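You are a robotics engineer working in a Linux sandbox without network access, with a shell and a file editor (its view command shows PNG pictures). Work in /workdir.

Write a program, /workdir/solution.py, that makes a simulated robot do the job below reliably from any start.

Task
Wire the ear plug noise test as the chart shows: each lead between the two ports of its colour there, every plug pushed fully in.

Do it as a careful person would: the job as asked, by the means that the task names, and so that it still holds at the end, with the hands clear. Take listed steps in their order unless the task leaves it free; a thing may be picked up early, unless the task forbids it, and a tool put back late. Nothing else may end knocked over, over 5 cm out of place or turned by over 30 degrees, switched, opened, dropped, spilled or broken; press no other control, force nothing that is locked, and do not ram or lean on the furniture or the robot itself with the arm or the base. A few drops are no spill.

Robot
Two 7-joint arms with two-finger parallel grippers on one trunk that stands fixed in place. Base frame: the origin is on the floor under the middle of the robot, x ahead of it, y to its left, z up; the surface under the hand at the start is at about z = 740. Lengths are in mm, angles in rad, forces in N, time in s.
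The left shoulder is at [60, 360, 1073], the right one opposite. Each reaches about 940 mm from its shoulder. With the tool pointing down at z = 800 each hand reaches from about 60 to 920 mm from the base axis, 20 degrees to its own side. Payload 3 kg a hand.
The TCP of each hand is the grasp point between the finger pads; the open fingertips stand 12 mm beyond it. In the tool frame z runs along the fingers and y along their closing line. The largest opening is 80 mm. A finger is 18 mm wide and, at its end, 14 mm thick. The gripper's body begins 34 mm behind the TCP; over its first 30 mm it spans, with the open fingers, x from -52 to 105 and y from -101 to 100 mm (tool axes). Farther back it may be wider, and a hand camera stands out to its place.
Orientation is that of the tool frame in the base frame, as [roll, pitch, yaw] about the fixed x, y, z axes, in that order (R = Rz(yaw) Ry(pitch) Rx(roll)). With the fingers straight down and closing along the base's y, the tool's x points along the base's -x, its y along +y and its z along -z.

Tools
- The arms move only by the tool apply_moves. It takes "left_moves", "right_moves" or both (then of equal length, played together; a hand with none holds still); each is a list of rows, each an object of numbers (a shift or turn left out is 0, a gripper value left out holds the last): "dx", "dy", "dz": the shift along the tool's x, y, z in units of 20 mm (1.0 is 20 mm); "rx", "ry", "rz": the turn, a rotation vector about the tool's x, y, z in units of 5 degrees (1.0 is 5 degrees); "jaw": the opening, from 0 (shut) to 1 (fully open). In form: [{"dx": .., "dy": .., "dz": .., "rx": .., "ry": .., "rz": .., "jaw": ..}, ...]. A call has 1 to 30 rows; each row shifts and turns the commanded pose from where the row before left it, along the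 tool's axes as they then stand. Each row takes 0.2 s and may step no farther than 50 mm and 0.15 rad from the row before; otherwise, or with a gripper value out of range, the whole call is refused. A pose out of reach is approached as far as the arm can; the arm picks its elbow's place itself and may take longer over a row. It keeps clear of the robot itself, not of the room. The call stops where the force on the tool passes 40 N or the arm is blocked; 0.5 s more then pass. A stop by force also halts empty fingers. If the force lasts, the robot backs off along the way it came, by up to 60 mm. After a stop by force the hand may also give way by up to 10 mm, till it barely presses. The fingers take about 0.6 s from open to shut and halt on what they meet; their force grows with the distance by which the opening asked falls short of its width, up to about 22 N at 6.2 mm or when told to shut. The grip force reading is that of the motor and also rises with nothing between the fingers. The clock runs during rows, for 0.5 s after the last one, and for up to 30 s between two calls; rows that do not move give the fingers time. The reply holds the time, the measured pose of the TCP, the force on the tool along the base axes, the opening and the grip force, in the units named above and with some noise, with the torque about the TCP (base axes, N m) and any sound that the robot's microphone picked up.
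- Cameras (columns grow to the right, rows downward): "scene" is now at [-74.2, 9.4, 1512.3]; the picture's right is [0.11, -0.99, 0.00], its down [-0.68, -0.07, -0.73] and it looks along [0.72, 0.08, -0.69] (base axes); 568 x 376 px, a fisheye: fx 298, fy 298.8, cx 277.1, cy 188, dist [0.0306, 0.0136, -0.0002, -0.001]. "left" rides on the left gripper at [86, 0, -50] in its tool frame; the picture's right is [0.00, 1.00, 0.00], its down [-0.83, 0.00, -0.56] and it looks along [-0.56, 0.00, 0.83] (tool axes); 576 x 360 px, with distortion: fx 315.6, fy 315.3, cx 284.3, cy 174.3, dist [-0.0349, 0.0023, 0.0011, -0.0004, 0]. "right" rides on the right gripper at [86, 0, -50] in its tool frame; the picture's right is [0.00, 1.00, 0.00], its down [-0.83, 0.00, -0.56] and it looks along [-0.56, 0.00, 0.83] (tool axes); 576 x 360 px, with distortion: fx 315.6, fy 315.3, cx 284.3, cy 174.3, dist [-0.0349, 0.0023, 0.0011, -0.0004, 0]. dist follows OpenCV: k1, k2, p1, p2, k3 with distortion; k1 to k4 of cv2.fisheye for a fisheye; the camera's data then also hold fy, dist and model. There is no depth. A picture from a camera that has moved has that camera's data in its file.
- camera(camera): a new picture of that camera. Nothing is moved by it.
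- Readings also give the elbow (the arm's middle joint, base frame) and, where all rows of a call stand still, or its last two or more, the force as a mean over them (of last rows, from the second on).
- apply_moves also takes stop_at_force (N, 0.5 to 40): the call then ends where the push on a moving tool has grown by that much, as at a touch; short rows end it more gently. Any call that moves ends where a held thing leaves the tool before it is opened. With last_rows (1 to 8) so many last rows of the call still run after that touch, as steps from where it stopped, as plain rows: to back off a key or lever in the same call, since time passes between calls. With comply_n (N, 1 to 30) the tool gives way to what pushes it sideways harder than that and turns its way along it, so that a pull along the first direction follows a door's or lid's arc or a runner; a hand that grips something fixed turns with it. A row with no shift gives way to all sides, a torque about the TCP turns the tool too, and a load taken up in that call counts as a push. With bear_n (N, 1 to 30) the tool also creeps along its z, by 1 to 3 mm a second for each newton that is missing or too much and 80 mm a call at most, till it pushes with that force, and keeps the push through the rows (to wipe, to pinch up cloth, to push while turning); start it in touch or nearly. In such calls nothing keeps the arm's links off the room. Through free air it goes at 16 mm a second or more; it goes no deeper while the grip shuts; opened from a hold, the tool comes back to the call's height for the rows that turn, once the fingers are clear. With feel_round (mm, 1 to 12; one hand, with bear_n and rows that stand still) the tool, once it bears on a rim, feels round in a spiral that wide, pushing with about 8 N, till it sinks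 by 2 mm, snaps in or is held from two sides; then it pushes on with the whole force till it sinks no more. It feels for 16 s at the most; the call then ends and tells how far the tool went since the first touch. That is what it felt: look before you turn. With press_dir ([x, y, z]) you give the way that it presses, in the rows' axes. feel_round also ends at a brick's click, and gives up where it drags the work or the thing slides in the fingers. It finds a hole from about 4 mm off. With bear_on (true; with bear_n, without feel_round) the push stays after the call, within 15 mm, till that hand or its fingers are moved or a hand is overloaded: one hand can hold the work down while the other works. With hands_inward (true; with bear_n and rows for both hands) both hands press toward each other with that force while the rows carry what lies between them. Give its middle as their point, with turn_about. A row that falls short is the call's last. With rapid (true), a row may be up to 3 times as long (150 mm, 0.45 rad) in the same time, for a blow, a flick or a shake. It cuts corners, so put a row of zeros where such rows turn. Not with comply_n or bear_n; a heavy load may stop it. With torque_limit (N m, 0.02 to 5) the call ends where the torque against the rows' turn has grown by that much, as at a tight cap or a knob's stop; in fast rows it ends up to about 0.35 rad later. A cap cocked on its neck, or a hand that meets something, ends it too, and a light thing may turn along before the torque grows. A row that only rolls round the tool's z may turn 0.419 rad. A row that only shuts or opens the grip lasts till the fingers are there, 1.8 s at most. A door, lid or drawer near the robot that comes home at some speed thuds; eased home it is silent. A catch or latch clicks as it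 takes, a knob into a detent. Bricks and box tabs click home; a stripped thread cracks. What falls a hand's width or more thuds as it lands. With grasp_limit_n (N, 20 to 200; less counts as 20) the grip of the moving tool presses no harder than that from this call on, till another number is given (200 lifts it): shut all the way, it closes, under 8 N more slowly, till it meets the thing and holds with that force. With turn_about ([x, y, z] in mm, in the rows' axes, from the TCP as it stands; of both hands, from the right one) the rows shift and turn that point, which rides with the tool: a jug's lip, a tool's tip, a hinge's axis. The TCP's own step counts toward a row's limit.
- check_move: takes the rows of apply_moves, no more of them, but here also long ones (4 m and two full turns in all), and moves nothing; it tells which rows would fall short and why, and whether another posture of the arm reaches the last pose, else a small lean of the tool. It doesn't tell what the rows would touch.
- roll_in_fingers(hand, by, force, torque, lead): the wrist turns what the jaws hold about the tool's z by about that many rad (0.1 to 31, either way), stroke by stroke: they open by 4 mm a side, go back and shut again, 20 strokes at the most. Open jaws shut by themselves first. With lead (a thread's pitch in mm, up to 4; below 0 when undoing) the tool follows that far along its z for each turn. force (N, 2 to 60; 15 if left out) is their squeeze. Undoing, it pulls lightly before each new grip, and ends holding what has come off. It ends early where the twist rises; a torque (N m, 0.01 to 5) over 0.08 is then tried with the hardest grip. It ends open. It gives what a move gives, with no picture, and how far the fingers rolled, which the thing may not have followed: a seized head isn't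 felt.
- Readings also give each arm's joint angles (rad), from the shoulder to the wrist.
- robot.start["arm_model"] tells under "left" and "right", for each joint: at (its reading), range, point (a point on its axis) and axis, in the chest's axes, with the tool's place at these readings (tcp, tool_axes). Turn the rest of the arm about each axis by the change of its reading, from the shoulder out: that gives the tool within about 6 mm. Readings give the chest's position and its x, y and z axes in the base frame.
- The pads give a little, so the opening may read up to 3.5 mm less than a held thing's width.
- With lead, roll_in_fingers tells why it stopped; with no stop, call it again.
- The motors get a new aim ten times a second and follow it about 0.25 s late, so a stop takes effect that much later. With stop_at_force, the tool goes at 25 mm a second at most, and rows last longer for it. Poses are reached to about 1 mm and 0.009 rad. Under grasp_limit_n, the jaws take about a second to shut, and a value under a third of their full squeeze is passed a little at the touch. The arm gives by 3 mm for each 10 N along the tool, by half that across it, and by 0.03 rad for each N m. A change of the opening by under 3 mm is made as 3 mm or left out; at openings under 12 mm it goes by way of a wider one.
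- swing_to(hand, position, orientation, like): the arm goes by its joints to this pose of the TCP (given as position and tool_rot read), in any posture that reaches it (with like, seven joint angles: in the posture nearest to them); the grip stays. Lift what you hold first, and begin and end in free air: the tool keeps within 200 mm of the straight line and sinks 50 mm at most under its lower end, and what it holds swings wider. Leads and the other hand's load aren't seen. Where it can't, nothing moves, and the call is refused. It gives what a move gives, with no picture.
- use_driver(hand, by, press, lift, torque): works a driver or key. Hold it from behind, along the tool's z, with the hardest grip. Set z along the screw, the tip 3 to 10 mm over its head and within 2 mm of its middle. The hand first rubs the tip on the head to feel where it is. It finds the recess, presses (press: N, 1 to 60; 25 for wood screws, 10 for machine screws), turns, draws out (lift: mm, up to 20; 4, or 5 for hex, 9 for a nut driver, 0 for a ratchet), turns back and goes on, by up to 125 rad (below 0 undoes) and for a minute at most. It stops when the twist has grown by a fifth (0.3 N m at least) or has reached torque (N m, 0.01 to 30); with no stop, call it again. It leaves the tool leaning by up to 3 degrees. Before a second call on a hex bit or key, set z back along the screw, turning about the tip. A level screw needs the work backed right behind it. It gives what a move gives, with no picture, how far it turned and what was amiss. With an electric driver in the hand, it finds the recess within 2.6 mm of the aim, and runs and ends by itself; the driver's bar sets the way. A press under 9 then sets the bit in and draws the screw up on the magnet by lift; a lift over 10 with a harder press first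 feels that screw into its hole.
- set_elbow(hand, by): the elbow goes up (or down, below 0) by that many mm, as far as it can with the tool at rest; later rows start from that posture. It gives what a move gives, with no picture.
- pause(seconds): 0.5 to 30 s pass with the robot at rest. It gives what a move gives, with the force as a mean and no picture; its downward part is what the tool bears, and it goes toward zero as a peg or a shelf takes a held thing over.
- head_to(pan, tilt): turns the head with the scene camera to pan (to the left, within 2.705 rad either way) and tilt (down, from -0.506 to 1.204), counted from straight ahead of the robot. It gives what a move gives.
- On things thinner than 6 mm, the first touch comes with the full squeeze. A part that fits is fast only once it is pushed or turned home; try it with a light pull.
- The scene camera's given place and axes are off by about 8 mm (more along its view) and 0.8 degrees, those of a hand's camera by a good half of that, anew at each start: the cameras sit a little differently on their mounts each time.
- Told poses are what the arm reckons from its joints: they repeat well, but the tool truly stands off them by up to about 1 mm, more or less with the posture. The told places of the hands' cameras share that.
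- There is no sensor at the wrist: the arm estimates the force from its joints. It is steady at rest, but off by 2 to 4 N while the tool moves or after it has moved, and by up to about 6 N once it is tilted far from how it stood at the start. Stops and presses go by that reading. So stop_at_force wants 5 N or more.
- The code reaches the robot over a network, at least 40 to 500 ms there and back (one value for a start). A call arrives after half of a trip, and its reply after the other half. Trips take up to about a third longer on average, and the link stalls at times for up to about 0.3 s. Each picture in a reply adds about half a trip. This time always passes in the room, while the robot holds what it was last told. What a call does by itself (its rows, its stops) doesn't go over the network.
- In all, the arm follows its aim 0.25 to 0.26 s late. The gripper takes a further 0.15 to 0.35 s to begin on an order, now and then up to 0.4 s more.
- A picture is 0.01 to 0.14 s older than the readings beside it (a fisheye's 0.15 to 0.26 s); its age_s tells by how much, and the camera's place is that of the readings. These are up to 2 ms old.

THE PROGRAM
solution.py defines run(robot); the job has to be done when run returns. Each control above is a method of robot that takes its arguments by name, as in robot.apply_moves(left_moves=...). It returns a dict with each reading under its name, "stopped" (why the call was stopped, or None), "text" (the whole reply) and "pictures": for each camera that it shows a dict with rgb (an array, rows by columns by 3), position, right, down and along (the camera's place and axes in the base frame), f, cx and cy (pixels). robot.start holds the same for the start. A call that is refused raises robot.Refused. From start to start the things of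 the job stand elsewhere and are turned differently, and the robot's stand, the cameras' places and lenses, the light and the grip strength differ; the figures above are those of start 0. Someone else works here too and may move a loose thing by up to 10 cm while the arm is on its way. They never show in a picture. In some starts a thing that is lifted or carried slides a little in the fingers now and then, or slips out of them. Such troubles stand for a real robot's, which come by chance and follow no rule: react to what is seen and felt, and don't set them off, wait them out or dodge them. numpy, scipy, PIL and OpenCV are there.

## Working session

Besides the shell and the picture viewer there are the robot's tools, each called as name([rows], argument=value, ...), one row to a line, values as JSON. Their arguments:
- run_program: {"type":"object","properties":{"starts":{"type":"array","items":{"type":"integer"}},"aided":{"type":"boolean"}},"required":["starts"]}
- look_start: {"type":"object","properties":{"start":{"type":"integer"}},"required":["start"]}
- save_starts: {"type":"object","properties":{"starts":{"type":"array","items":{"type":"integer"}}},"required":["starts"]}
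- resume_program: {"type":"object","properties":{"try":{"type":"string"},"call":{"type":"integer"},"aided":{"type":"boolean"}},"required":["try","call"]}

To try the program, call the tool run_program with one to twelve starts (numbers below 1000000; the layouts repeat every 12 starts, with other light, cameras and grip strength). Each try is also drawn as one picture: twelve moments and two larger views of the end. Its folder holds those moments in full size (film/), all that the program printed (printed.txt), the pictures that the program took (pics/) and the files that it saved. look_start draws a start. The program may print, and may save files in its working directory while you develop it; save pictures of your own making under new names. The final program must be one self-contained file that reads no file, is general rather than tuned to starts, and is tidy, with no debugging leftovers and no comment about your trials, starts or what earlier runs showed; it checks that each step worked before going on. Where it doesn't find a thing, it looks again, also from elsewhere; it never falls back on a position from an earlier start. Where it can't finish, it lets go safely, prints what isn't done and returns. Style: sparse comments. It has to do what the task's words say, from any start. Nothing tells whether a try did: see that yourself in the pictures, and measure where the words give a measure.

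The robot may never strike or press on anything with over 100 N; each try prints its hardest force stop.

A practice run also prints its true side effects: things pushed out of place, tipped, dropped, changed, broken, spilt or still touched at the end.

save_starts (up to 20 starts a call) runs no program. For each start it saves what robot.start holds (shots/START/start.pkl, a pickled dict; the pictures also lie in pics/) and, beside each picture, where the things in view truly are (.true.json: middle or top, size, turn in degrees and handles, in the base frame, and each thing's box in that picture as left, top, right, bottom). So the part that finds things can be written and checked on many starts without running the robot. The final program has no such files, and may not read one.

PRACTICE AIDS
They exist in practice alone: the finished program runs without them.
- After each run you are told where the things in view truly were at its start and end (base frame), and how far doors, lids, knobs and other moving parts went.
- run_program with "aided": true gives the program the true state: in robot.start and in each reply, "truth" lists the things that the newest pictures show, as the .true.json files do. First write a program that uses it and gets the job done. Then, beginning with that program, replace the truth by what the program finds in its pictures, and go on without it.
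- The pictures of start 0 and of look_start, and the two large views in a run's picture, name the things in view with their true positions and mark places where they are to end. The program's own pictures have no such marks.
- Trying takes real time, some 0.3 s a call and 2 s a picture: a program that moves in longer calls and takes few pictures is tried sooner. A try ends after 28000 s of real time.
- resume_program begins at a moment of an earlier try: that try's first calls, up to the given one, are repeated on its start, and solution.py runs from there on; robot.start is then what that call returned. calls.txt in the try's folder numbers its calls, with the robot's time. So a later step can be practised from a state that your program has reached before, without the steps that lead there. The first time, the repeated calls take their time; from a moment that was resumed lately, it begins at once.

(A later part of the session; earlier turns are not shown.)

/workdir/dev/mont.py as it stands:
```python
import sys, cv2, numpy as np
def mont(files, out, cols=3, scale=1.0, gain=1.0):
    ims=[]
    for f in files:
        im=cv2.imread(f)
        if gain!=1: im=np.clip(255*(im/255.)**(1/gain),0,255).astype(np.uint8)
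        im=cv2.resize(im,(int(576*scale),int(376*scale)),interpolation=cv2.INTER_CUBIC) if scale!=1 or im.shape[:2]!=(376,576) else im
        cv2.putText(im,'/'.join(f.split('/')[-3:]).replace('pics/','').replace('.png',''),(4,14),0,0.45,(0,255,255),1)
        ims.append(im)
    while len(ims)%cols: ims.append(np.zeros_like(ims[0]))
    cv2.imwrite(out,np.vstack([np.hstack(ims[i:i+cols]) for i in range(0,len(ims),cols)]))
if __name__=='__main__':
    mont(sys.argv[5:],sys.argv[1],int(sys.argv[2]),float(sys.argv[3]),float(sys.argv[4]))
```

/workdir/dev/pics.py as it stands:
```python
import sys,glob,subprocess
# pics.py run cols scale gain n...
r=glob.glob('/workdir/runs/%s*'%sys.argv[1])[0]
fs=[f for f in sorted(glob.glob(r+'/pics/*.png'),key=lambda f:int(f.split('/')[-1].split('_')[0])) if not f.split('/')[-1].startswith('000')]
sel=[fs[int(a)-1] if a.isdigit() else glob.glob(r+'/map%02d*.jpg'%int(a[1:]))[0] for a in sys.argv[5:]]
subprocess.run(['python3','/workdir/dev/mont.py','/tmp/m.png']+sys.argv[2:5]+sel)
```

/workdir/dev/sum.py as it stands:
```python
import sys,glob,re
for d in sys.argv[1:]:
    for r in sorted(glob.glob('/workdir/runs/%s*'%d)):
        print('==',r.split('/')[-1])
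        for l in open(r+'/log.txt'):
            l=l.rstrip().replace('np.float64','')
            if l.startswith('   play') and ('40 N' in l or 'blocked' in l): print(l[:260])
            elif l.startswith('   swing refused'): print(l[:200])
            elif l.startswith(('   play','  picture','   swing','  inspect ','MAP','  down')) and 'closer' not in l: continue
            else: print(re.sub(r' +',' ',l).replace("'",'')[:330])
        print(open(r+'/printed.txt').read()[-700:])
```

View /tmp/m.png

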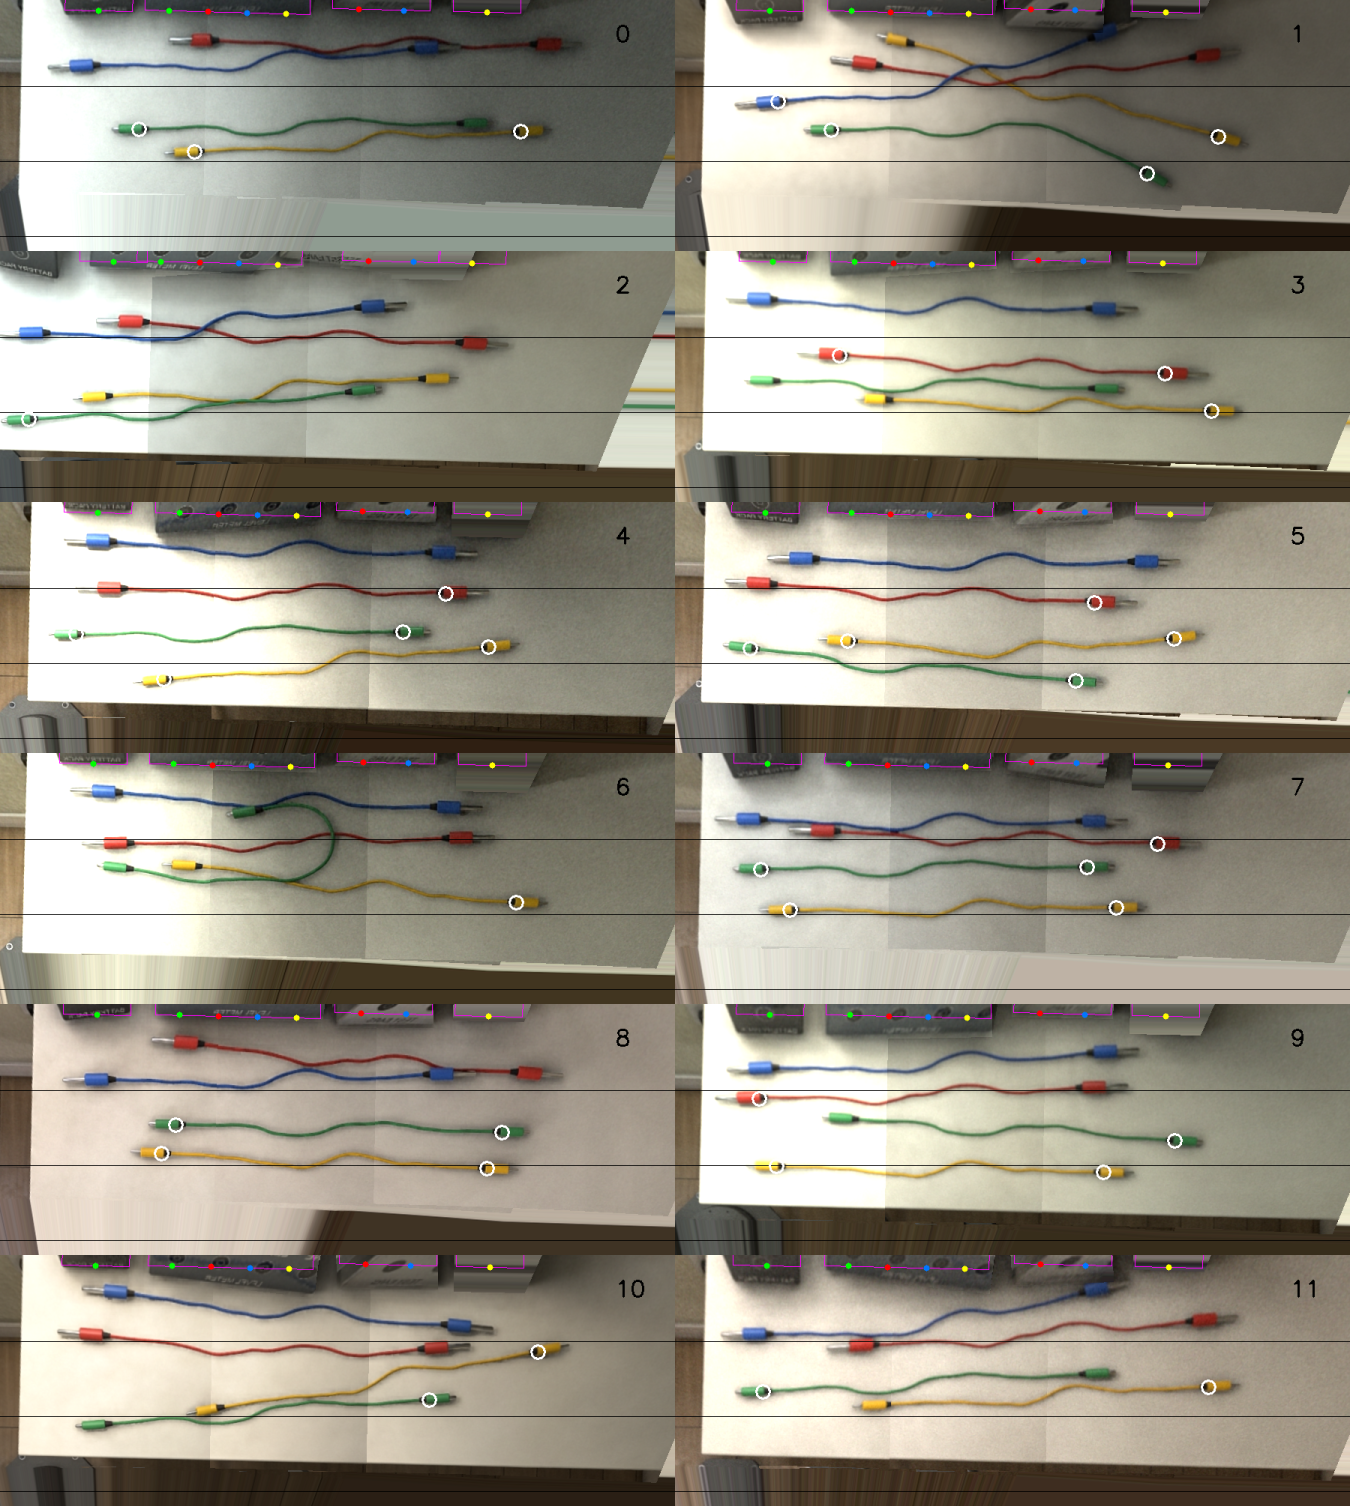

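```bash
cd /workdir && python3 dev/build.py
```

```text
1565 lines
```

run_program(starts=[52,45,54,49])

```text
start 52: the program ran to its end; ended at 944 s after 556 calls; force stops 0; side effects: none; picture: runs/020_start52/film.png
truly, at the start (base frame, mm): yellow lead middle [621.0, 268.0, 743.0]; yellow plug middle [804.0, 410.0, 746.0], turned -49.0 degrees; yellow plug middle [438.0, 125.0, 746.0], turned 123.0 degrees; blue lead middle [673.0, 108.0, 743.0]; blue plug middle [842.0, 278.0, 747.0], turned 135.0 degrees; blue plug middle [506.0, -64.0, 747.0], turned -44.0 degrees; red lead middle [645.0, 159.0, 743.0]; red plug middle [817.0, 326.0, 747.0], turned 132.0 degrees; red plug middle [473.0, -9.0, 747.0], turned -42.0 degrees; green lead middle [566.0, 159.0, 743.0]; green plug middle [733.0, 317.0, 746.0], turned -46.0 degrees; green plug middle [398.0, 2.0, 746.0], turned 133.0 degrees; battery pack middle [579.0, -126.0, 784.0], turned -135.0 degrees; level meter middle [693.0, 16.0, 799.0], turned -141.0 degrees; wiring chart middle [883.0, 10.0, 934.0], turned -134.0 degrees
truly, at the end (base frame, mm): yellow lead middle [733.0, 265.0, 760.0]; yellow plug middle [905.0, 280.0, 780.0], turned -132.0 degrees; yellow plug middle [714.0, 103.0, 780.0], turned -139.0 degrees; blue lead middle [673.0, 216.0, 757.0]; blue plug middle [837.0, 201.0, 780.0], turned 42.0 degrees; blue plug middle [683.0, 61.0, 780.0], turned 45.0 degrees; red lead middle [633.0, 178.0, 759.0]; red plug middle [795.0, 159.0, 780.0], turned -134.0 degrees; red plug middle [646.0, 24.0, 780.0], turned -136.0 degrees; green lead middle [475.0, 36.0, 760.0]; green plug middle [602.0, -5.0, 780.0], turned -138.0 degrees; green plug middle [530.0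, -77.0, 780.0], turned 62.0 degrees; battery pack middle [580.0, -127.0, 784.0], turned -135.0 degrees; level meter middle [706.0, 1.0, 799.0], turned -135.0 degrees
Setback: the red plug did not seat in the test ears RIGHT socket
All eight plugs are seated.

start 45: the program ran to its end; ended at 1326 s after 844 calls; force stops 10, the hardest at 46 N; side effects: none; picture: runs/020_start45/film.png
truly, at the start (base frame, mm): yellow lead middle [492.0, 218.0, 743.0]; yellow plug middle [656.0, 381.0, 746.0], turned -42.0 degrees; yellow plug middle [327.0, 55.0, 746.0], turned 130.0 degrees; blue lead middle [583.0, 110.0, 743.0]; blue plug middle [765.0, 266.0, 747.0], turned 130.0 degrees; blue plug middle [403.0, -49.0, 747.0], turned -48.0 degrees; red lead middle [544.0, 129.0, 743.0]; red plug middle [722.0, 290.0, 747.0], turned 130.0 degrees; red plug middle [366.0, -31.0, 747.0], turned -45.0 degrees; green lead middle [597.0, 246.0, 743.0]; green plug middle [752.0, 416.0, 746.0], turned -42.0 degrees; green plug middle [442.0, 77.0, 746.0], turned 137.0 degrees; battery pack middle [490.0, -106.0, 784.0], turned -135.0 degrees; wiring chart middle [755.0, -35.0, 934.0], turned -135.0 degrees; level meter middle [620.0, 20.0, 799.0], turned -138.0 degrees
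truly, at the end (base frame, mm): yellow lead middle [495.0, 215.0, 743.0]; yellow plug middle [656.0, 381.0, 746.0], turned -16.0 degrees; yellow plug middle [327.0, 55.0, 746.0], turned 105.0 degrees; blue lead middle [604.0, 221.0, 765.0]; blue plug middle [771.0, 206.0, 780.0], turned -135.0 degrees; blue plug middle [613.0, 62.0, 780.0], turned -135.0 degrees; red lead middle [577.0, 191.0, 761.0]; red plug middle [728.0, 163.0, 780.0], turned -135.0 degrees; red plug middle [576.0, 25.0, 780.0], turned -138.0 degrees; green lead middle [516.0, 170.0, 758.0]; green plug middle [569.0, 280.0, 758.0], turned 175.0 degrees; green plug middle [532.0, -5.0, 780.0], turned -135.0 degrees; test ear block middle [789.0, 145.0, 787.0], turned -135.0 degrees; level meter middle [636.0, 2.0, 799.0], turned -135.0 degrees; tone speaker middle [888.0, 245.0, 816.0], turned -135.0 degrees; wiring chart middle [755.0, -35.0, 934.0], turned -135.0 degrees
Setback: the hand did not get to where it was sent
Setback: the blue plug did not seat in the level meter LEFT socket
Setback: the blue plug did not seat in the level meter LEFT socket
Setback: the blue plug did not seat in the level meter LEFT socket
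Setback: the blue plug did not seat in the level meter LEFT socket
Setback: the blue plug did not seat in the level meter LEFT socket
Setback: the red plug did not seat in the level meter RIGHT socket
Setback: the red plug did not seat in the level meter RIGHT socket
Setback: the red plug did not seat in the level meter RIGHT socket
Setback: the red plug did not seat in the level meter RIGHT socket
Setback: the red plug did not seat in the level meter RIGHT socket
Setback: the fingers met something above the table
Setback: the fingers met something above the table
Setback: the green plug is not where it was
Setback: the green plug is not where it was
Setback: the green plug is not where it was
Setback: the green plug is not where it was
Setback: the green plug is not where it was
Setback: the green plug is not where it was
Setback: the green plug is not where it was
Not done: no plug is seated in speaker INPUT, level meter TONE, level meter LEFT, level meter RIGHT, battery pack POWER

start 54: the program ran to its end; ended at 1326 s after 856 calls; force stops 0; side effects: none; picture: runs/020_start54/film.png
truly, at the start (base frame, mm): yellow lead middle [681.0, 269.0, 743.0]; yellow plug middle [832.0, 445.0, 746.0], turned -42.0 degrees; yellow plug middle [533.0, 91.0, 746.0], turned 135.0 degrees; blue lead middle [684.0, 117.0, 743.0]; blue plug middle [850.0, 290.0, 747.0], turned 126.0 degrees; blue plug middle [518.0, -56.0, 748.0], turned -34.0 degrees; red lead middle [658.0, 167.0, 743.0]; red plug middle [834.0, 329.0, 747.0], turned 130.0 degrees; red plug middle [482.0, 4.0, 747.0], turned -37.0 degrees; green lead middle [615.0, 154.0, 747.0]; green plug middle [642.0, 99.0, 746.0], turned -55.0 degrees; green plug middle [467.0, 33.0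, 746.0], turned -40.0 degrees; battery pack middle [579.0, -127.0, 784.0], turned -135.0 degrees; level meter middle [709.0, 5.0, 799.0], turned -135.0 degrees; wiring chart middle [844.0, -23.0, 934.0], turned -135.0 degrees
truly, at the end (base frame, mm): yellow lead middle [711.0, 248.0, 751.0]; yellow plug middle [907.0, 296.0, 780.0], turned -117.0 degrees; yellow plug middle [539.0, 99.0, 746.0], turned 139.0 degrees; blue lead middle [671.0, 195.0, 760.0]; blue plug middle [841.0, 205.0, 780.0], turned 45.0 degrees; blue plug middle [687.0, 64.0, 780.0], turned 45.0 degrees; red lead middle [632.0, 155.0, 759.0]; red plug middle [799.0, 163.0, 780.0], turned 45.0 degrees; red plug middle [649.0, 28.0, 780.0], turned 37.0 degrees; green lead middle [539.0, 63.0, 763.0]; green plug middle [606.0, -2.0, 780.0], turned 46.0 degrees; green plug middle [530.0, -77.0, 780.0], turned 44.0 degrees; tone speaker middle [955.0, 248.0, 816.0], turned -136.0 degrees; test ear block middle [859.0, 145.0, 787.0], turned -135.0 degrees
Setback: the yellow plug is not where it was
Setback: the yellow plug is not where it was
Setback: the yellow plug is not where it was
Setback: the yellow plug is not where it was
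Setback: the yellow plug did not seat in the speaker INPUT socket
Setback: the yellow plug did not seat in the speaker INPUT socket
Setback: the yellow plug did not seat in the speaker INPUT socket
Setback: the yellow plug did not seat in the speaker INPUT socket
Setback: the hand did not get to where it was sent
Setback: the hand did not get to where it was sent
Setback: the hand did not get to where it was sent
Setback: the hand did not get to where it was sent
Setback: the hand did not get to where it was sent
Setback: the hand did not get to where it was sent
Setback: the hand did not get to where it was sent
Setback: the hand did not get to where it was sent
Setback: the hand did not get to where it was sent
Setback: the hand did not get to where it was sent
Setback: the hand did not get to where it was sent
Setback: the hand did not get to where it was sent
Setback: the hand did not get to where it was sent
Not done: no plug is seated in speaker INPUT, level meter TONE

start 49: the program ran to its end; ended at 1304 s after 782 calls; force stops 1, the hardest at 40 N; side effects: none; picture: runs/020_start49/film.png
truly, at the start (base frame, mm): yellow lead middle [709.0, 293.0, 743.0]; yellow plug middle [827.0, 492.0, 746.0], turned -24.0 degrees; yellow plug middle [597.0, 91.0, 746.0], turned -31.0 degrees; blue lead middle [603.0, 168.0, 744.0]; blue plug middle [814.0, 282.0, 747.0], turned -67.0 degrees; blue plug middle [410.0, 28.0, 747.0], turned 128.0 degrees; red lead middle [702.0, 249.0, 744.0]; red plug middle [890.0, 398.0, 747.0], turned 126.0 degrees; red plug middle [537.0, 76.0, 747.0], turned -38.0 degrees; green lead middle [604.0, 272.0, 743.0]; green plug middle [721.0, 462.0, 746.0], turned 159.0 degrees; green plug middle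 [444.0, 109.0, 746.0], turned 125.0 degrees; battery pack middle [527.0, -82.0, 784.0], turned -139.0 degrees; level meter middle [674.0, 41.0, 799.0], turned -135.0 degrees; wiring chart middle [752.0, -48.0, 934.0], turned -134.0 degrees
truly, at the end (base frame, mm): yellow lead middle [696.0, 292.0, 768.0]; yellow plug middle [873.0, 319.0, 779.0], turned -136.0 degrees; yellow plug middle [682.0, 142.0, 780.0], turned -135.0 degrees; blue lead middle [626.0, 241.0, 766.0]; blue plug middle [796.0, 231.0, 780.0], turned 45.0 degrees; blue plug middle [651.0, 100.0, 780.0], turned 45.0 degrees; red lead middle [611.0, 225.0, 761.0]; red plug middle [754.0, 188.0, 780.0], turned -135.0 degrees; red plug middle [614.0, 63.0, 780.0], turned -135.0 degrees; green lead middle [529.0, 109.0, 761.0]; green plug middle [500.0, -27.0, 780.0], turned -153.0 degrees; green plug middle [570.0, 34.0, 780.0], turned -145.0 degrees; battery pack middle [538.0, -87.0, 784.0], turned -146.0 degrees; level meter middle [674.0, 40.0, 799.0], turned -135.0 degrees; wiring chart middle [752.0, -48.0, 934.0], turned -134.0 degrees; test ear block middle [814.0, 171.0, 787.0], turned -135.0 degrees
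Setback: the lead is caught on something
Setback: the fingers met something at the test ears LEFT socket
Setback: the fingers met something at the test ears LEFT socket
Setback: the blue plug did not seat in the test ears LEFT socket
Setback: the blue plug did not seat in the test ears LEFT socket
Setback: the blue plug did not seat in the test ears LEFT socket
Setback: the yellow plug has slipped in the fingers
Not done: no plug is seated in test ears LEFT
```

```bash
cd /workdir && python3 dev/sum.py 020_start45 | grep -v "ring off\|^options\|push back\|inspect closer" | cut -c1-220 | head -150
```

```text
== 020_start45
sockets [3, 6, 6, 4, 8, 6, 6, 5] mount [-1.19189, 4.23806, 4.36313, 0.00068, 0.00333, 0.00206]
 battery pack [450.7 -67.8 780. ] -44.6
 test ears [751.6 181.8 780.6] -44.9
 level meter [583.5 59.7 780.3] -47.5
 speaker [835.1 293.1 780.8] -40.1
   swing refused it found no way there; nothing moved
sockets [5, 5, 7, 6, 6, 6, 4, 4] mount [-0.84794, 4.02852, 4.07554, 0.00049, 0.00266, 0.00195]
 battery pack [467.9 -90.5 780.3] -44.3
 test ears [752.6 181.8 780.6] -45.2
 level meter [597.5 39.5 780.4] -44.9
 speaker [851.7 280.4 780.7] -44.8
limits (array([-338., 48.]), array([428., 238.]))
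 shut in? red 169.0 1.5 1.6
 shut in? green -170.0 1.0 1.0
 lay blue at (-224, 163, -130)
 pinch -219.0 70.0 deg -16 tilt 16 open 57 over 32 fwd False cost 5.1
 shut in? red -287.0 0.4 0.4
 shut in? red 169.0 1.4 1.6
 shut in? green -170.0 1.0 1.0
 lay blue at (79, 60, -31)
 pinch 100.0 46.0 deg -32 tilt 24 open 57 over 64 fwd True cost 4.3
 shut in? red 169.0 1.4 1.9
 shut in? green -170.0 1.0 1.0
 grip blue [667.9 214. 754.9] -31 -> test ears LEFT back 0.0
 held [ 1.6 -0.2 -0.7] 0.75
 poke 0 0 depth 4.2 side -0.2 up 0.1
 again depth 10.7 False F [-0.4 0.8 -3. ]
 push [ 0.4 -0. -0.5] snap F [-10.3 -1.9 -0.6]
 shut in? red 170.0 2.1 2.4
 shut in? green -170.0 1.0 1.0
 lay blue at (-31, 231, -113)
 pinch -195.0 172.0 deg -96 tilt 0 open 22 over -26 fwd True cost 2.6
 shut in? red 170.0 1.5 1.6
 shut in? green -170.0 1.0 1.0
 grip blue [475.2 255.5 754.9] -84 -> level meter LEFT back 0.0
 held [-0.4 0. 0.3] 0.72
 poke 0 0 depth 8.0 side 0.0 up -0.0
 push [0.6 0.2 0. ] snap F [-13. 1.9 -1.6]
SETBACK the hand did not get to where it was sent
 shut in? green -170.0 1.0 1.0
 grip red [364.8 3.5 754.9] -152 -> level meter RIGHT back 0.0
 held [ 1. -0.5 0.3] 0.84
 held [0.6 0.1 0.1] 0.84
 poke 0 0 depth 8.5 side -0.2 up 0.5
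 push [ 0.7 0.6 -0.4] snap F [-10. 2.6 -2.9]
 shut in? green -170.0 0.0 0.0
 lay red at (109, 61, -30)
 pinch 52.0 149.0 deg 25 tilt 8 open 15 over 136 fwd True cost 5.7
 push [-2.2 -1.9 -0.3] None F [-17.5 5.3 2.5]
 push [-0.7 -2.4 -0.5] None F [-23.4 0.1 4.2]
 push [ 1.2 -2.6 -0.9] None F [-31.8 -5.1 3.8]
SETBACK the blue plug did not seat in the level meter LEFT socket
 push [-0.6 0.3 -0.1] None F [-11.7 1. -0.4]
 push [-0.4 0.4 -0.2] None F [-20.3 1.8 1.3]
 push [-0.3 0.7 0. ] None F [-31.4 0.6 4. ]
SETBACK the blue plug did not seat in the level meter LEFT socket
 push [-0.3 0.1 0.2] None F [-14.2 1.2 1.2]
 push [-0.2 0.4 0.1] None F [-22.1 -0. 2.4]
 push [-0.2 0.5 0.1] None F [-32.9 1. 5.1]
SETBACK the blue plug did not seat in the level meter LEFT socket
 push [-0.5 0.1 0.2] None F [-14. 1.2 1.4]
 push [-0.4 0.3 0.1] None F [-21.6 0. 2.5]
 push [-0.4 0.4 0. ] None F [-29.3 0.6 4.2]
SETBACK the blue plug did not seat in the level meter LEFT socket
 push [ 0.3 0.3 -0.2] None F [-13.6 2. 1. ]
 push [ 0.4 0.4 -0.2] None F [-22.2 0.9 3.1]
 push [ 0.4 0.4 -0.2] None F [-31. 1.1 2.7]
SETBACK the blue plug did not seat in the level meter LEFT socket
 push [-1.2 -0. 0. ] None F [-11.5 2.4 0.5]
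 push [-1. 0.2 -0.2] None F [-21.1 1.8 2.4]
 push [-0.6 0.6 -0.4] None F [-31.3 1.3 1.6]
SETBACK the red plug did not seat in the level meter RIGHT socket
 push [-1.1 0.2 -0.3] None F [-16.3 4.3 -0.1]
 push [-1.2 0.4 -0.4] None F [-22.7 3.8 -0.2]
 push [-1. 0.4 -0.4] None F [-34.6 3.7 1.9]
SETBACK the red plug did not seat in the level meter RIGHT socket
 push [-0.4 -0. -0.1] None F [-14.5 1.1 -0.1]
 push [-0.5 0.1 -0.2] None F [-20.2 -0.3 1.9]
 push [-0.3 0.1 -0.2] None F [-33.2 0.6 1.6]
SETBACK the red plug did not seat in the level meter RIGHT socket
 push [-1. -0.1 -0.1] None F [-14.3 2.4 1.2]
 push [-1. -0.1 -0.3] None F [-22.3 1.2 3. ]
 push [-0.9 -0.1 -0.3] None F [-34.2 0.2 2.8]
SETBACK the red plug did not seat in the level meter RIGHT socket
 push [ 0.7 -0. -0.1] None F [-10. 1.9 0.7]
 push [ 0.7 -0. -0.1] None F [-17.2 2.4 1.9]
 push [ 0.8 0.1 -0.2] None F [-27.1 3. 3. ]
SETBACK the red plug did not seat in the level meter RIGHT socket
 shut in? green 191.0 1.0 1.2
 shut in? green -36.0 5.1 5.1
 lay red at (219, 151, 19)
 pinch 99.0 138.0 deg -42 tilt 0 open 22 over -23 fwd True cost 1.7
SETBACK the fingers met something above the table
 shut in? green 191.0 1.0 1.2
 shut in? green -36.0 5.1 5.1
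 lay red at (219, 147, 18)
 pinch 100.0 138.0 deg -41 tilt 0 open 22 over -23 fwd True cost 3.2
SETBACK the fingers met something above the table
 shut in? green 190.0 1.0 1.2
 shut in? green -36.0 5.1 5.1
 lay red at (219, 151, 19)
 pinch 100.0 138.0 deg -41 tilt 0 open 22 over -23 fwd True cost 4.7
 shut in? green 187.0 1.1 1.3
 shut in? green -36.0 2.9 2.9
 grip red [701.8 352.5 754.9] 18 -> test ears RIGHT back 0.0
 held [ 3. -0.4 -1.1] 0.66
 held [ 2. -0.1 -1. ] 0.63
 poke 0 0 depth -0.8 side 0.4 up 0.2
 again depth -0.7 True F [ 0.5 1.5 -3.2]
 poke 0 2 depth -0.7 side -0.1 up -0.3
 again depth -0.7 True F [ 0.5 1.9 -0.7]
 poke 0 -2 depth 2.5 side 0.3 up -0.5
 again depth 8.1 False F [-1.6 1.4 -3.1]
 push [0.5 0.1 1. ] snap F [-9.2 -0.6 -3. ]
 lay green at (296, 197, 8)
 pinch 178.0 115.0 deg 7 tilt 0 open 24 over -14 fwd True cost 1.9
 grip green [593.3 159.2 754.9] -61 -> level meter POWER back 0.0
 held [ 0.2 -0.5 0.9] 0.77
 poke 0 0 depth 0.8 side 0.0 up 0.1
 again depth 3.1 False F [-1.6 -0.1 -2.8]
 push [ 0.4 -0.1 -0.1] snap F [-12.2 -2. 1.8]
 lay green at (47, 139, -8)
 pinch 201.0 176.0 deg 36 tilt 0 open 19 over -29 fwd True cost 2.2
 lay green at (33, 227, 19)
 pinch 55.0 118.0 deg -6 tilt 0 open 19 over -29 fwd True cost 1.8
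SETBACK the green plug is not where it was
SETBACK the green plug is not where it was
SETBACK the green plug is not where it was
SETBACK the green plug is not where it was
SETBACK the green plug is not where it was
SETBACK the green plug is not where it was
SETBACK the green plug is not where it was
eat in the level meter RIGHT socket
Setback: the red plug did not seat in the level meter RIGHT socket
Setback: the red plug did not seat in the level meter RIGHT socket
Setback: the fingers met something above the table
Setback: the fingers met something above the table
Setback: the green plug is not where it was
Setback: the green plug is not where it was
Setback: the green plug is not where it was
Setback: the green plug is not where it was
Setback: the green plug is not where it was
Setback: the green plug is not where it was
Setback: the green plug is not where it was
Not done: no plug is seated in speaker INPUT, level meter TONE, level meter LEFT, level meter RIGHT, battery pack POWER
```

```bash
cd /workdir && grep -n "inspect\|^MAP\|SETBACK\|40 N\|blocked" runs/020_start45/log.txt | cut -c1-200 | sed -n 1,80p; python3 dev/pics.py 020_start45 2 0.75 1.2 m9 m11 m13 m15 m16 m26 m34 m38 m40 m42 m44 m45
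```

```text
172:MAP map01_survey clock 227.1
178:MAP map02_close clock 232.2
202:MAP map03_survey clock 271.5
209:MAP map04_close clock 275.8
230:MAP map05_survey clock 317.9
236:MAP map06_close clock 321.7
273:  inspect test ears LEFT -2.0 0.68
274:MAP map07_survey clock 367.4
280:MAP map08_close clock 374.8
302:  inspect test ears LEFT -2.5 0.68
303:MAP map09_survey clock 417.8
309:MAP map10_close clock 422.2
338:SETBACK the hand did not get to where it was sent
350:  inspect test ears LEFT -2.0 0.68
351:  inspect level meter LEFT -2.0 0.62
352:MAP map11_survey clock 473.2
357:MAP map12_close clock 478.7
397:  inspect test ears LEFT -1.5 0.68
398:  inspect level meter LEFT -1.5 0.61
399:  inspect level meter RIGHT -2.0 0.67
400:MAP map13_survey clock 530.2
405:MAP map14_close clock 537.9
426:  inspect test ears LEFT -1.5 0.68
427:  inspect level meter LEFT 2.5 0.56
430:  inspect closer level meter LEFT 3.5 0.49
433:  inspect closer level meter LEFT 2.5 0.45
434:  inspect level meter RIGHT 5.0 0.52
437:  inspect closer level meter RIGHT 6.0 0.56
440:  inspect closer level meter RIGHT 5.5 0.43
441:MAP map15_survey clock 581.8
459:SETBACK the blue plug did not seat in the level meter LEFT socket
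469:  inspect test ears LEFT -1.5 0.68
470:  inspect level meter LEFT -1.5 0.63
471:  inspect level meter RIGHT -2.0 0.69
472:MAP map16_survey clock 608.7
488:SETBACK the blue plug did not seat in the level meter LEFT socket
498:  inspect test ears LEFT -2.0 0.68
499:  inspect level meter LEFT -1.5 0.62
500:  inspect level meter RIGHT -1.5 0.68
501:MAP map17_survey clock 633.7
520:SETBACK the blue plug did not seat in the level meter LEFT socket
531:  inspect test ears LEFT -2.5 0.69
532:  inspect level meter LEFT -1.5 0.62
533:  inspect level meter RIGHT -2.0 0.69
534:MAP map18_survey clock 663.7
553:SETBACK the blue plug did not seat in the level meter LEFT socket
563:  inspect test ears LEFT -2.0 0.68
564:  inspect level meter LEFT -1.5 0.63
565:  inspect level meter RIGHT -2.0 0.69
566:MAP map19_survey clock 691.8
585:SETBACK the blue plug did not seat in the level meter LEFT socket
595:  inspect test ears LEFT -2.0 0.68
596:  inspect level meter LEFT -1.5 0.63
597:  inspect level meter RIGHT -1.5 0.70
598:MAP map20_survey clock 720.0
617:SETBACK the red plug did not seat in the level meter RIGHT socket
627:  inspect test ears LEFT -2.0 0.69
628:  inspect level meter LEFT -1.0 0.62
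629:  inspect level meter RIGHT -1.5 0.69
630:MAP map21_survey clock 748.9
647:SETBACK the red plug did not seat in the level meter RIGHT socket
657:  inspect test ears LEFT -2.0 0.69
658:  inspect level meter LEFT -2.0 0.62
659:  inspect level meter RIGHT -1.5 0.69
660:MAP map22_survey clock 774.8
679:SETBACK the red plug did not seat in the level meter RIGHT socket
690:  inspect test ears LEFT -1.5 0.69
691:  inspect level meter LEFT -1.0 0.63
692:  inspect level meter RIGHT -1.5 0.68
693:MAP map23_survey clock 802.8
710:SETBACK the red plug did not seat in the level meter RIGHT socket
720:  inspect test ears LEFT -2.0 0.68
721:  inspect level meter LEFT -2.0 0.62
722:  inspect level meter RIGHT -2.0 0.69
723:MAP map24_survey clock 829.6
740:SETBACK the red plug did not seat in the level meter RIGHT socket
750:  inspect test ears LEFT -2.0 0.69
751:  inspect level meter LEFT -2.0 0.61
752:  inspect level meter RIGHT -2.0 0.69
753:MAP map25_survey clock 856.6
```

View /tmp/m.png

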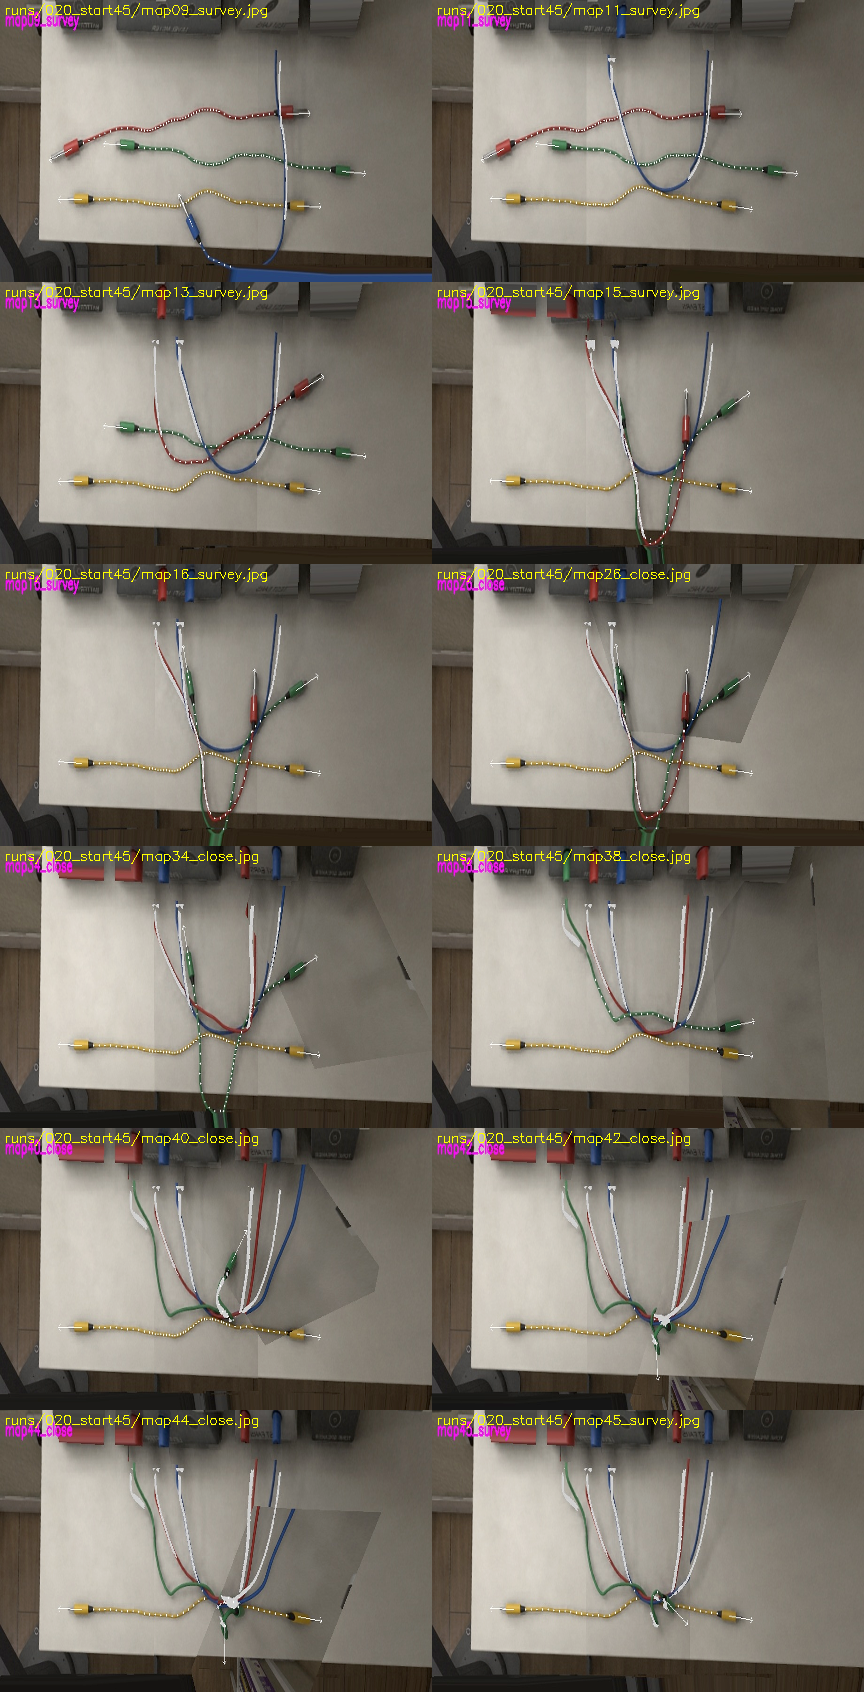

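```bash
cd /workdir && python3 dev/sum.py 020_start54 | grep -v "ring off\|^options\|push back\|shut in" | cut -c1-200 | sed -n 12,130p
```

```text
limits (array([-328., 31.]), array([456., 227.]))
 lay red at (194, 200, 47)
 pinch 183.0 87.0 deg 17 tilt 24 open 25 over 20 fwd True cost 2.9
 lay blue at (164, 105, 30)
 pinch 142.0 42.0 deg -18 tilt 24 open 57 over 44 fwd True cost 3.9
 lay blue at (-250, 181, -121)
 pinch -187.0 55.0 deg -67 tilt 24 open 25 over 20 fwd True cost 2.1
 grip blue [761.7 280.2 754.9] 33 -> test ears LEFT back 0.0
 held [ 3. -1.6 -0.6] 0.79
 poke 0 0 depth 1.2 side 0.2 up -0.3
 again depth 2.0 True F [-0.2 -0.5 -0.7]
 poke 0 2 depth 0.2 side 0.6 up 0.4
 again depth 1.7 True F [ 0.4 -0.1 0.1]
 poke 0 -2 depth 1.6 side 0.1 up 1.5
 again depth 2.0 True F [-1.5 0.4 -0.1]
 poke 0 4 depth 0.2 side 1.2 up -0.0
 again depth 0.2 True F [-1.6 -0.1 -0.8]
 poke 0 -4 depth 0.4 side -0.7 up -0.1
 again depth 0.4 True F [0. 1. 0.7]
 poke 2 0 depth 1.2 side -0.0 up -0.1
 again depth 1.8 True F [-0.4 -1.8 0.1]
 poke -2 0 depth 1.9 side 0.9 up 0.3
 again depth 8.9 False F [-0.6 2.8 -0.9]
 push [ 0.3 0.5 -1. ] snap F [-14.4 -0.6 0.5]
 grip blue [460. 112.5 754.9] -130 -> level meter LEFT back 0.0
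 held [-1.8 -1.1 -0.3] 0.77
 held [-1. -1.4 -0.4] 0.77
 poke 0 0 depth 7.7 side -0.2 up -0.1
 push [ 0.9 0.3 -0.1] snap F [-10.3 0.8 -0.4]
 lay green at (103, 73, -18)
 pinch -18.0 72.0 deg -82 tilt 16 open 25 over 24 fwd True cost 2.2
 grip green [458.6 40.1 754.9] -92 -> battery pack POWER back 0.0
 held [-0.8 -1.4 0.4] 0.62
 held [ 0.6 -1.6 -0.2] 0.62
 poke 0 0 depth 5.2 side -0.1 up 0.4
 again depth 6.5 True F [-1.1 0.2 -0.5]
 poke 0 2 depth 5.6 side -0.1 up -0.4
 again depth 7.1 True F [ 1. -1. -1.6]
 poke 0 -2 depth 2.5 side 0.3 up 0.3
 again depth 2.6 True F [-1.3 -0.2 -0.2]
 poke 0 4 depth 2.8 side 0.6 up -0.3
 again depth 5.7 False F [-1.7 0.8 -1.5]
 push [ 1.2 -0. -1.9] snap F [-9.4 2.1 0.4]
 lay red at (-243, 172, -117)
 pinch -190.0 94.0 deg -89 tilt 16 open 39 over 36 fwd True cost 2.5
 grip green [698. 229.2 754.9] 6 -> level meter POWER back 0.0
 held [-0.4 -1.6 0.8] 0.76
 held [ 0.8 -1.3 0.4] 0.75
 poke 0 0 depth 3.6 side 0.0 up 0.7
 again depth 5.8 False F [ 0.3 0.8 -2.4]
 push [ 0.6 0.4 -0.2] snap F [-9.5 -0.2 1.9]
 grip red [696.9 340.4 754.9] 62 -> test ears RIGHT back 0.0
 held [ 2.8 -1.5 -1.1] 0.69
 poke 0 0 depth 7.9 side -0.1 up 0.2
 push [-0.8 0.7 -0.4] snap F [-16.2 -3.6 -0.3]
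 grip red [416.3 28.5 754.9] -132 -> level meter RIGHT back 0.0
 held [-3.2 -1.1 -0.3] 0.68
 poke 0 0 depth 8.5 side 0.5 up 0.1
 push [ 1.4 -0.2 0. ] snap F [-9.1 -0.2 -1.6]
SETBACK the yellow plug is not where it was
SETBACK the yellow plug is not where it was
SETBACK the yellow plug is not where it was
SETBACK the yellow plug is not where it was
 grip yellow [822.9 433.9 754.9] 46 -> speaker INPUT back 0.0
 held [ 1.6 -1.3 0.1] 0.64
 poke 0 0 depth 3.8 side 0.1 up 0.2
 again depth 8.0 False F [-7.4 -0.1 0.1]
 push [1.3 1.2 0.3] None F [-7.1 2.7 -1.7]
 push [4.4 0.4 0.6] None F [-7.7 1.2 0.8]
 push [ 7.4 -0. 0.3] None F [-9.5 -0.4 0.3]
 push [12.9 -0.5 0.2] None F [-9.2 0.4 1.6]
SETBACK the yellow plug did not seat in the speaker INPUT socket
 push [ 5.2 -0.5 0.1] None F [0.6 3.7 0.3]
 push [ 6.3 -0.5 0.1] None F [-5.7 0.6 1.6]
 push [ 9.7 -0.3 -0.2] None F [-5.2 -1. 0.8]
 push [13.4 0.7 -0.7] None F [-9.1 -0.3 1. ]
SETBACK the yellow plug did not seat in the speaker INPUT socket
 push [4.1 0.3 0.1] None F [0. 2.3 0.8]
 push [5.9 0.4 0. ] None F [-2.5 2.3 0.2]
 push [10. 0.5 0. ] None F [-4.3 3.4 0.6]
 push [12.8 0. 0.1] None F [-8.8 1.5 0.5]
SETBACK the yellow plug did not seat in the speaker INPUT socket
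 inspect closer speaker INPUT -14.0 0.44
 push [ 4. -0.2 0. ] None F [0.5 0.8 0.5]
 push [5.5 0.2 0.1] None F [-1.8 -0.1 0.3]
 push [ 9.6 0.4 -0.2] None F [-2.5 0.2 -0.2]
 push [12.5 1.1 0. ] None F [-9.7 -0.6 0.8]
SETBACK the yellow plug did not seat in the speaker INPUT socket
 inspect closer speaker INPUT -14.0 0.32
 STALL in travel
SETBACK the hand did not get to where it was sent
 inspect closer speaker INPUT -14.0 0.32
 STALL in travel
SETBACK the hand did not get to where it was sent
 inspect closer speaker INPUT -14.0 0.36
 STALL in travel
SETBACK the hand did not get to where it was sent
 inspect closer speaker INPUT -14.0 0.33
 STALL in travel
SETBACK the hand did not get to where it was sent
 inspect closer speaker INPUT -14.0 0.32
 STALL in travel
SETBACK the hand did not get to where it was sent
 inspect closer speaker INPUT -11.5 0.31
 STALL in travel
SETBACK the hand did not get to where it was sent
 inspect closer speaker INPUT -14.0 0.30
 STALL in travel
SETBACK the hand did not get to where it was sent
 inspect closer speaker INPUT -14.0 0.35
 STALL in travel
SETBACK the hand did not get to where it was sent
 inspect closer speaker INPUT -14.0 0.32
 STALL in travel
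SETBACK the hand did not get to where it was sent
 inspect closer speaker INPUT -14.0 0.33
 STALL in travel
SETBACK the hand did not get to where it was sent
 inspect closer speaker INPUT -14.0 0.32
```

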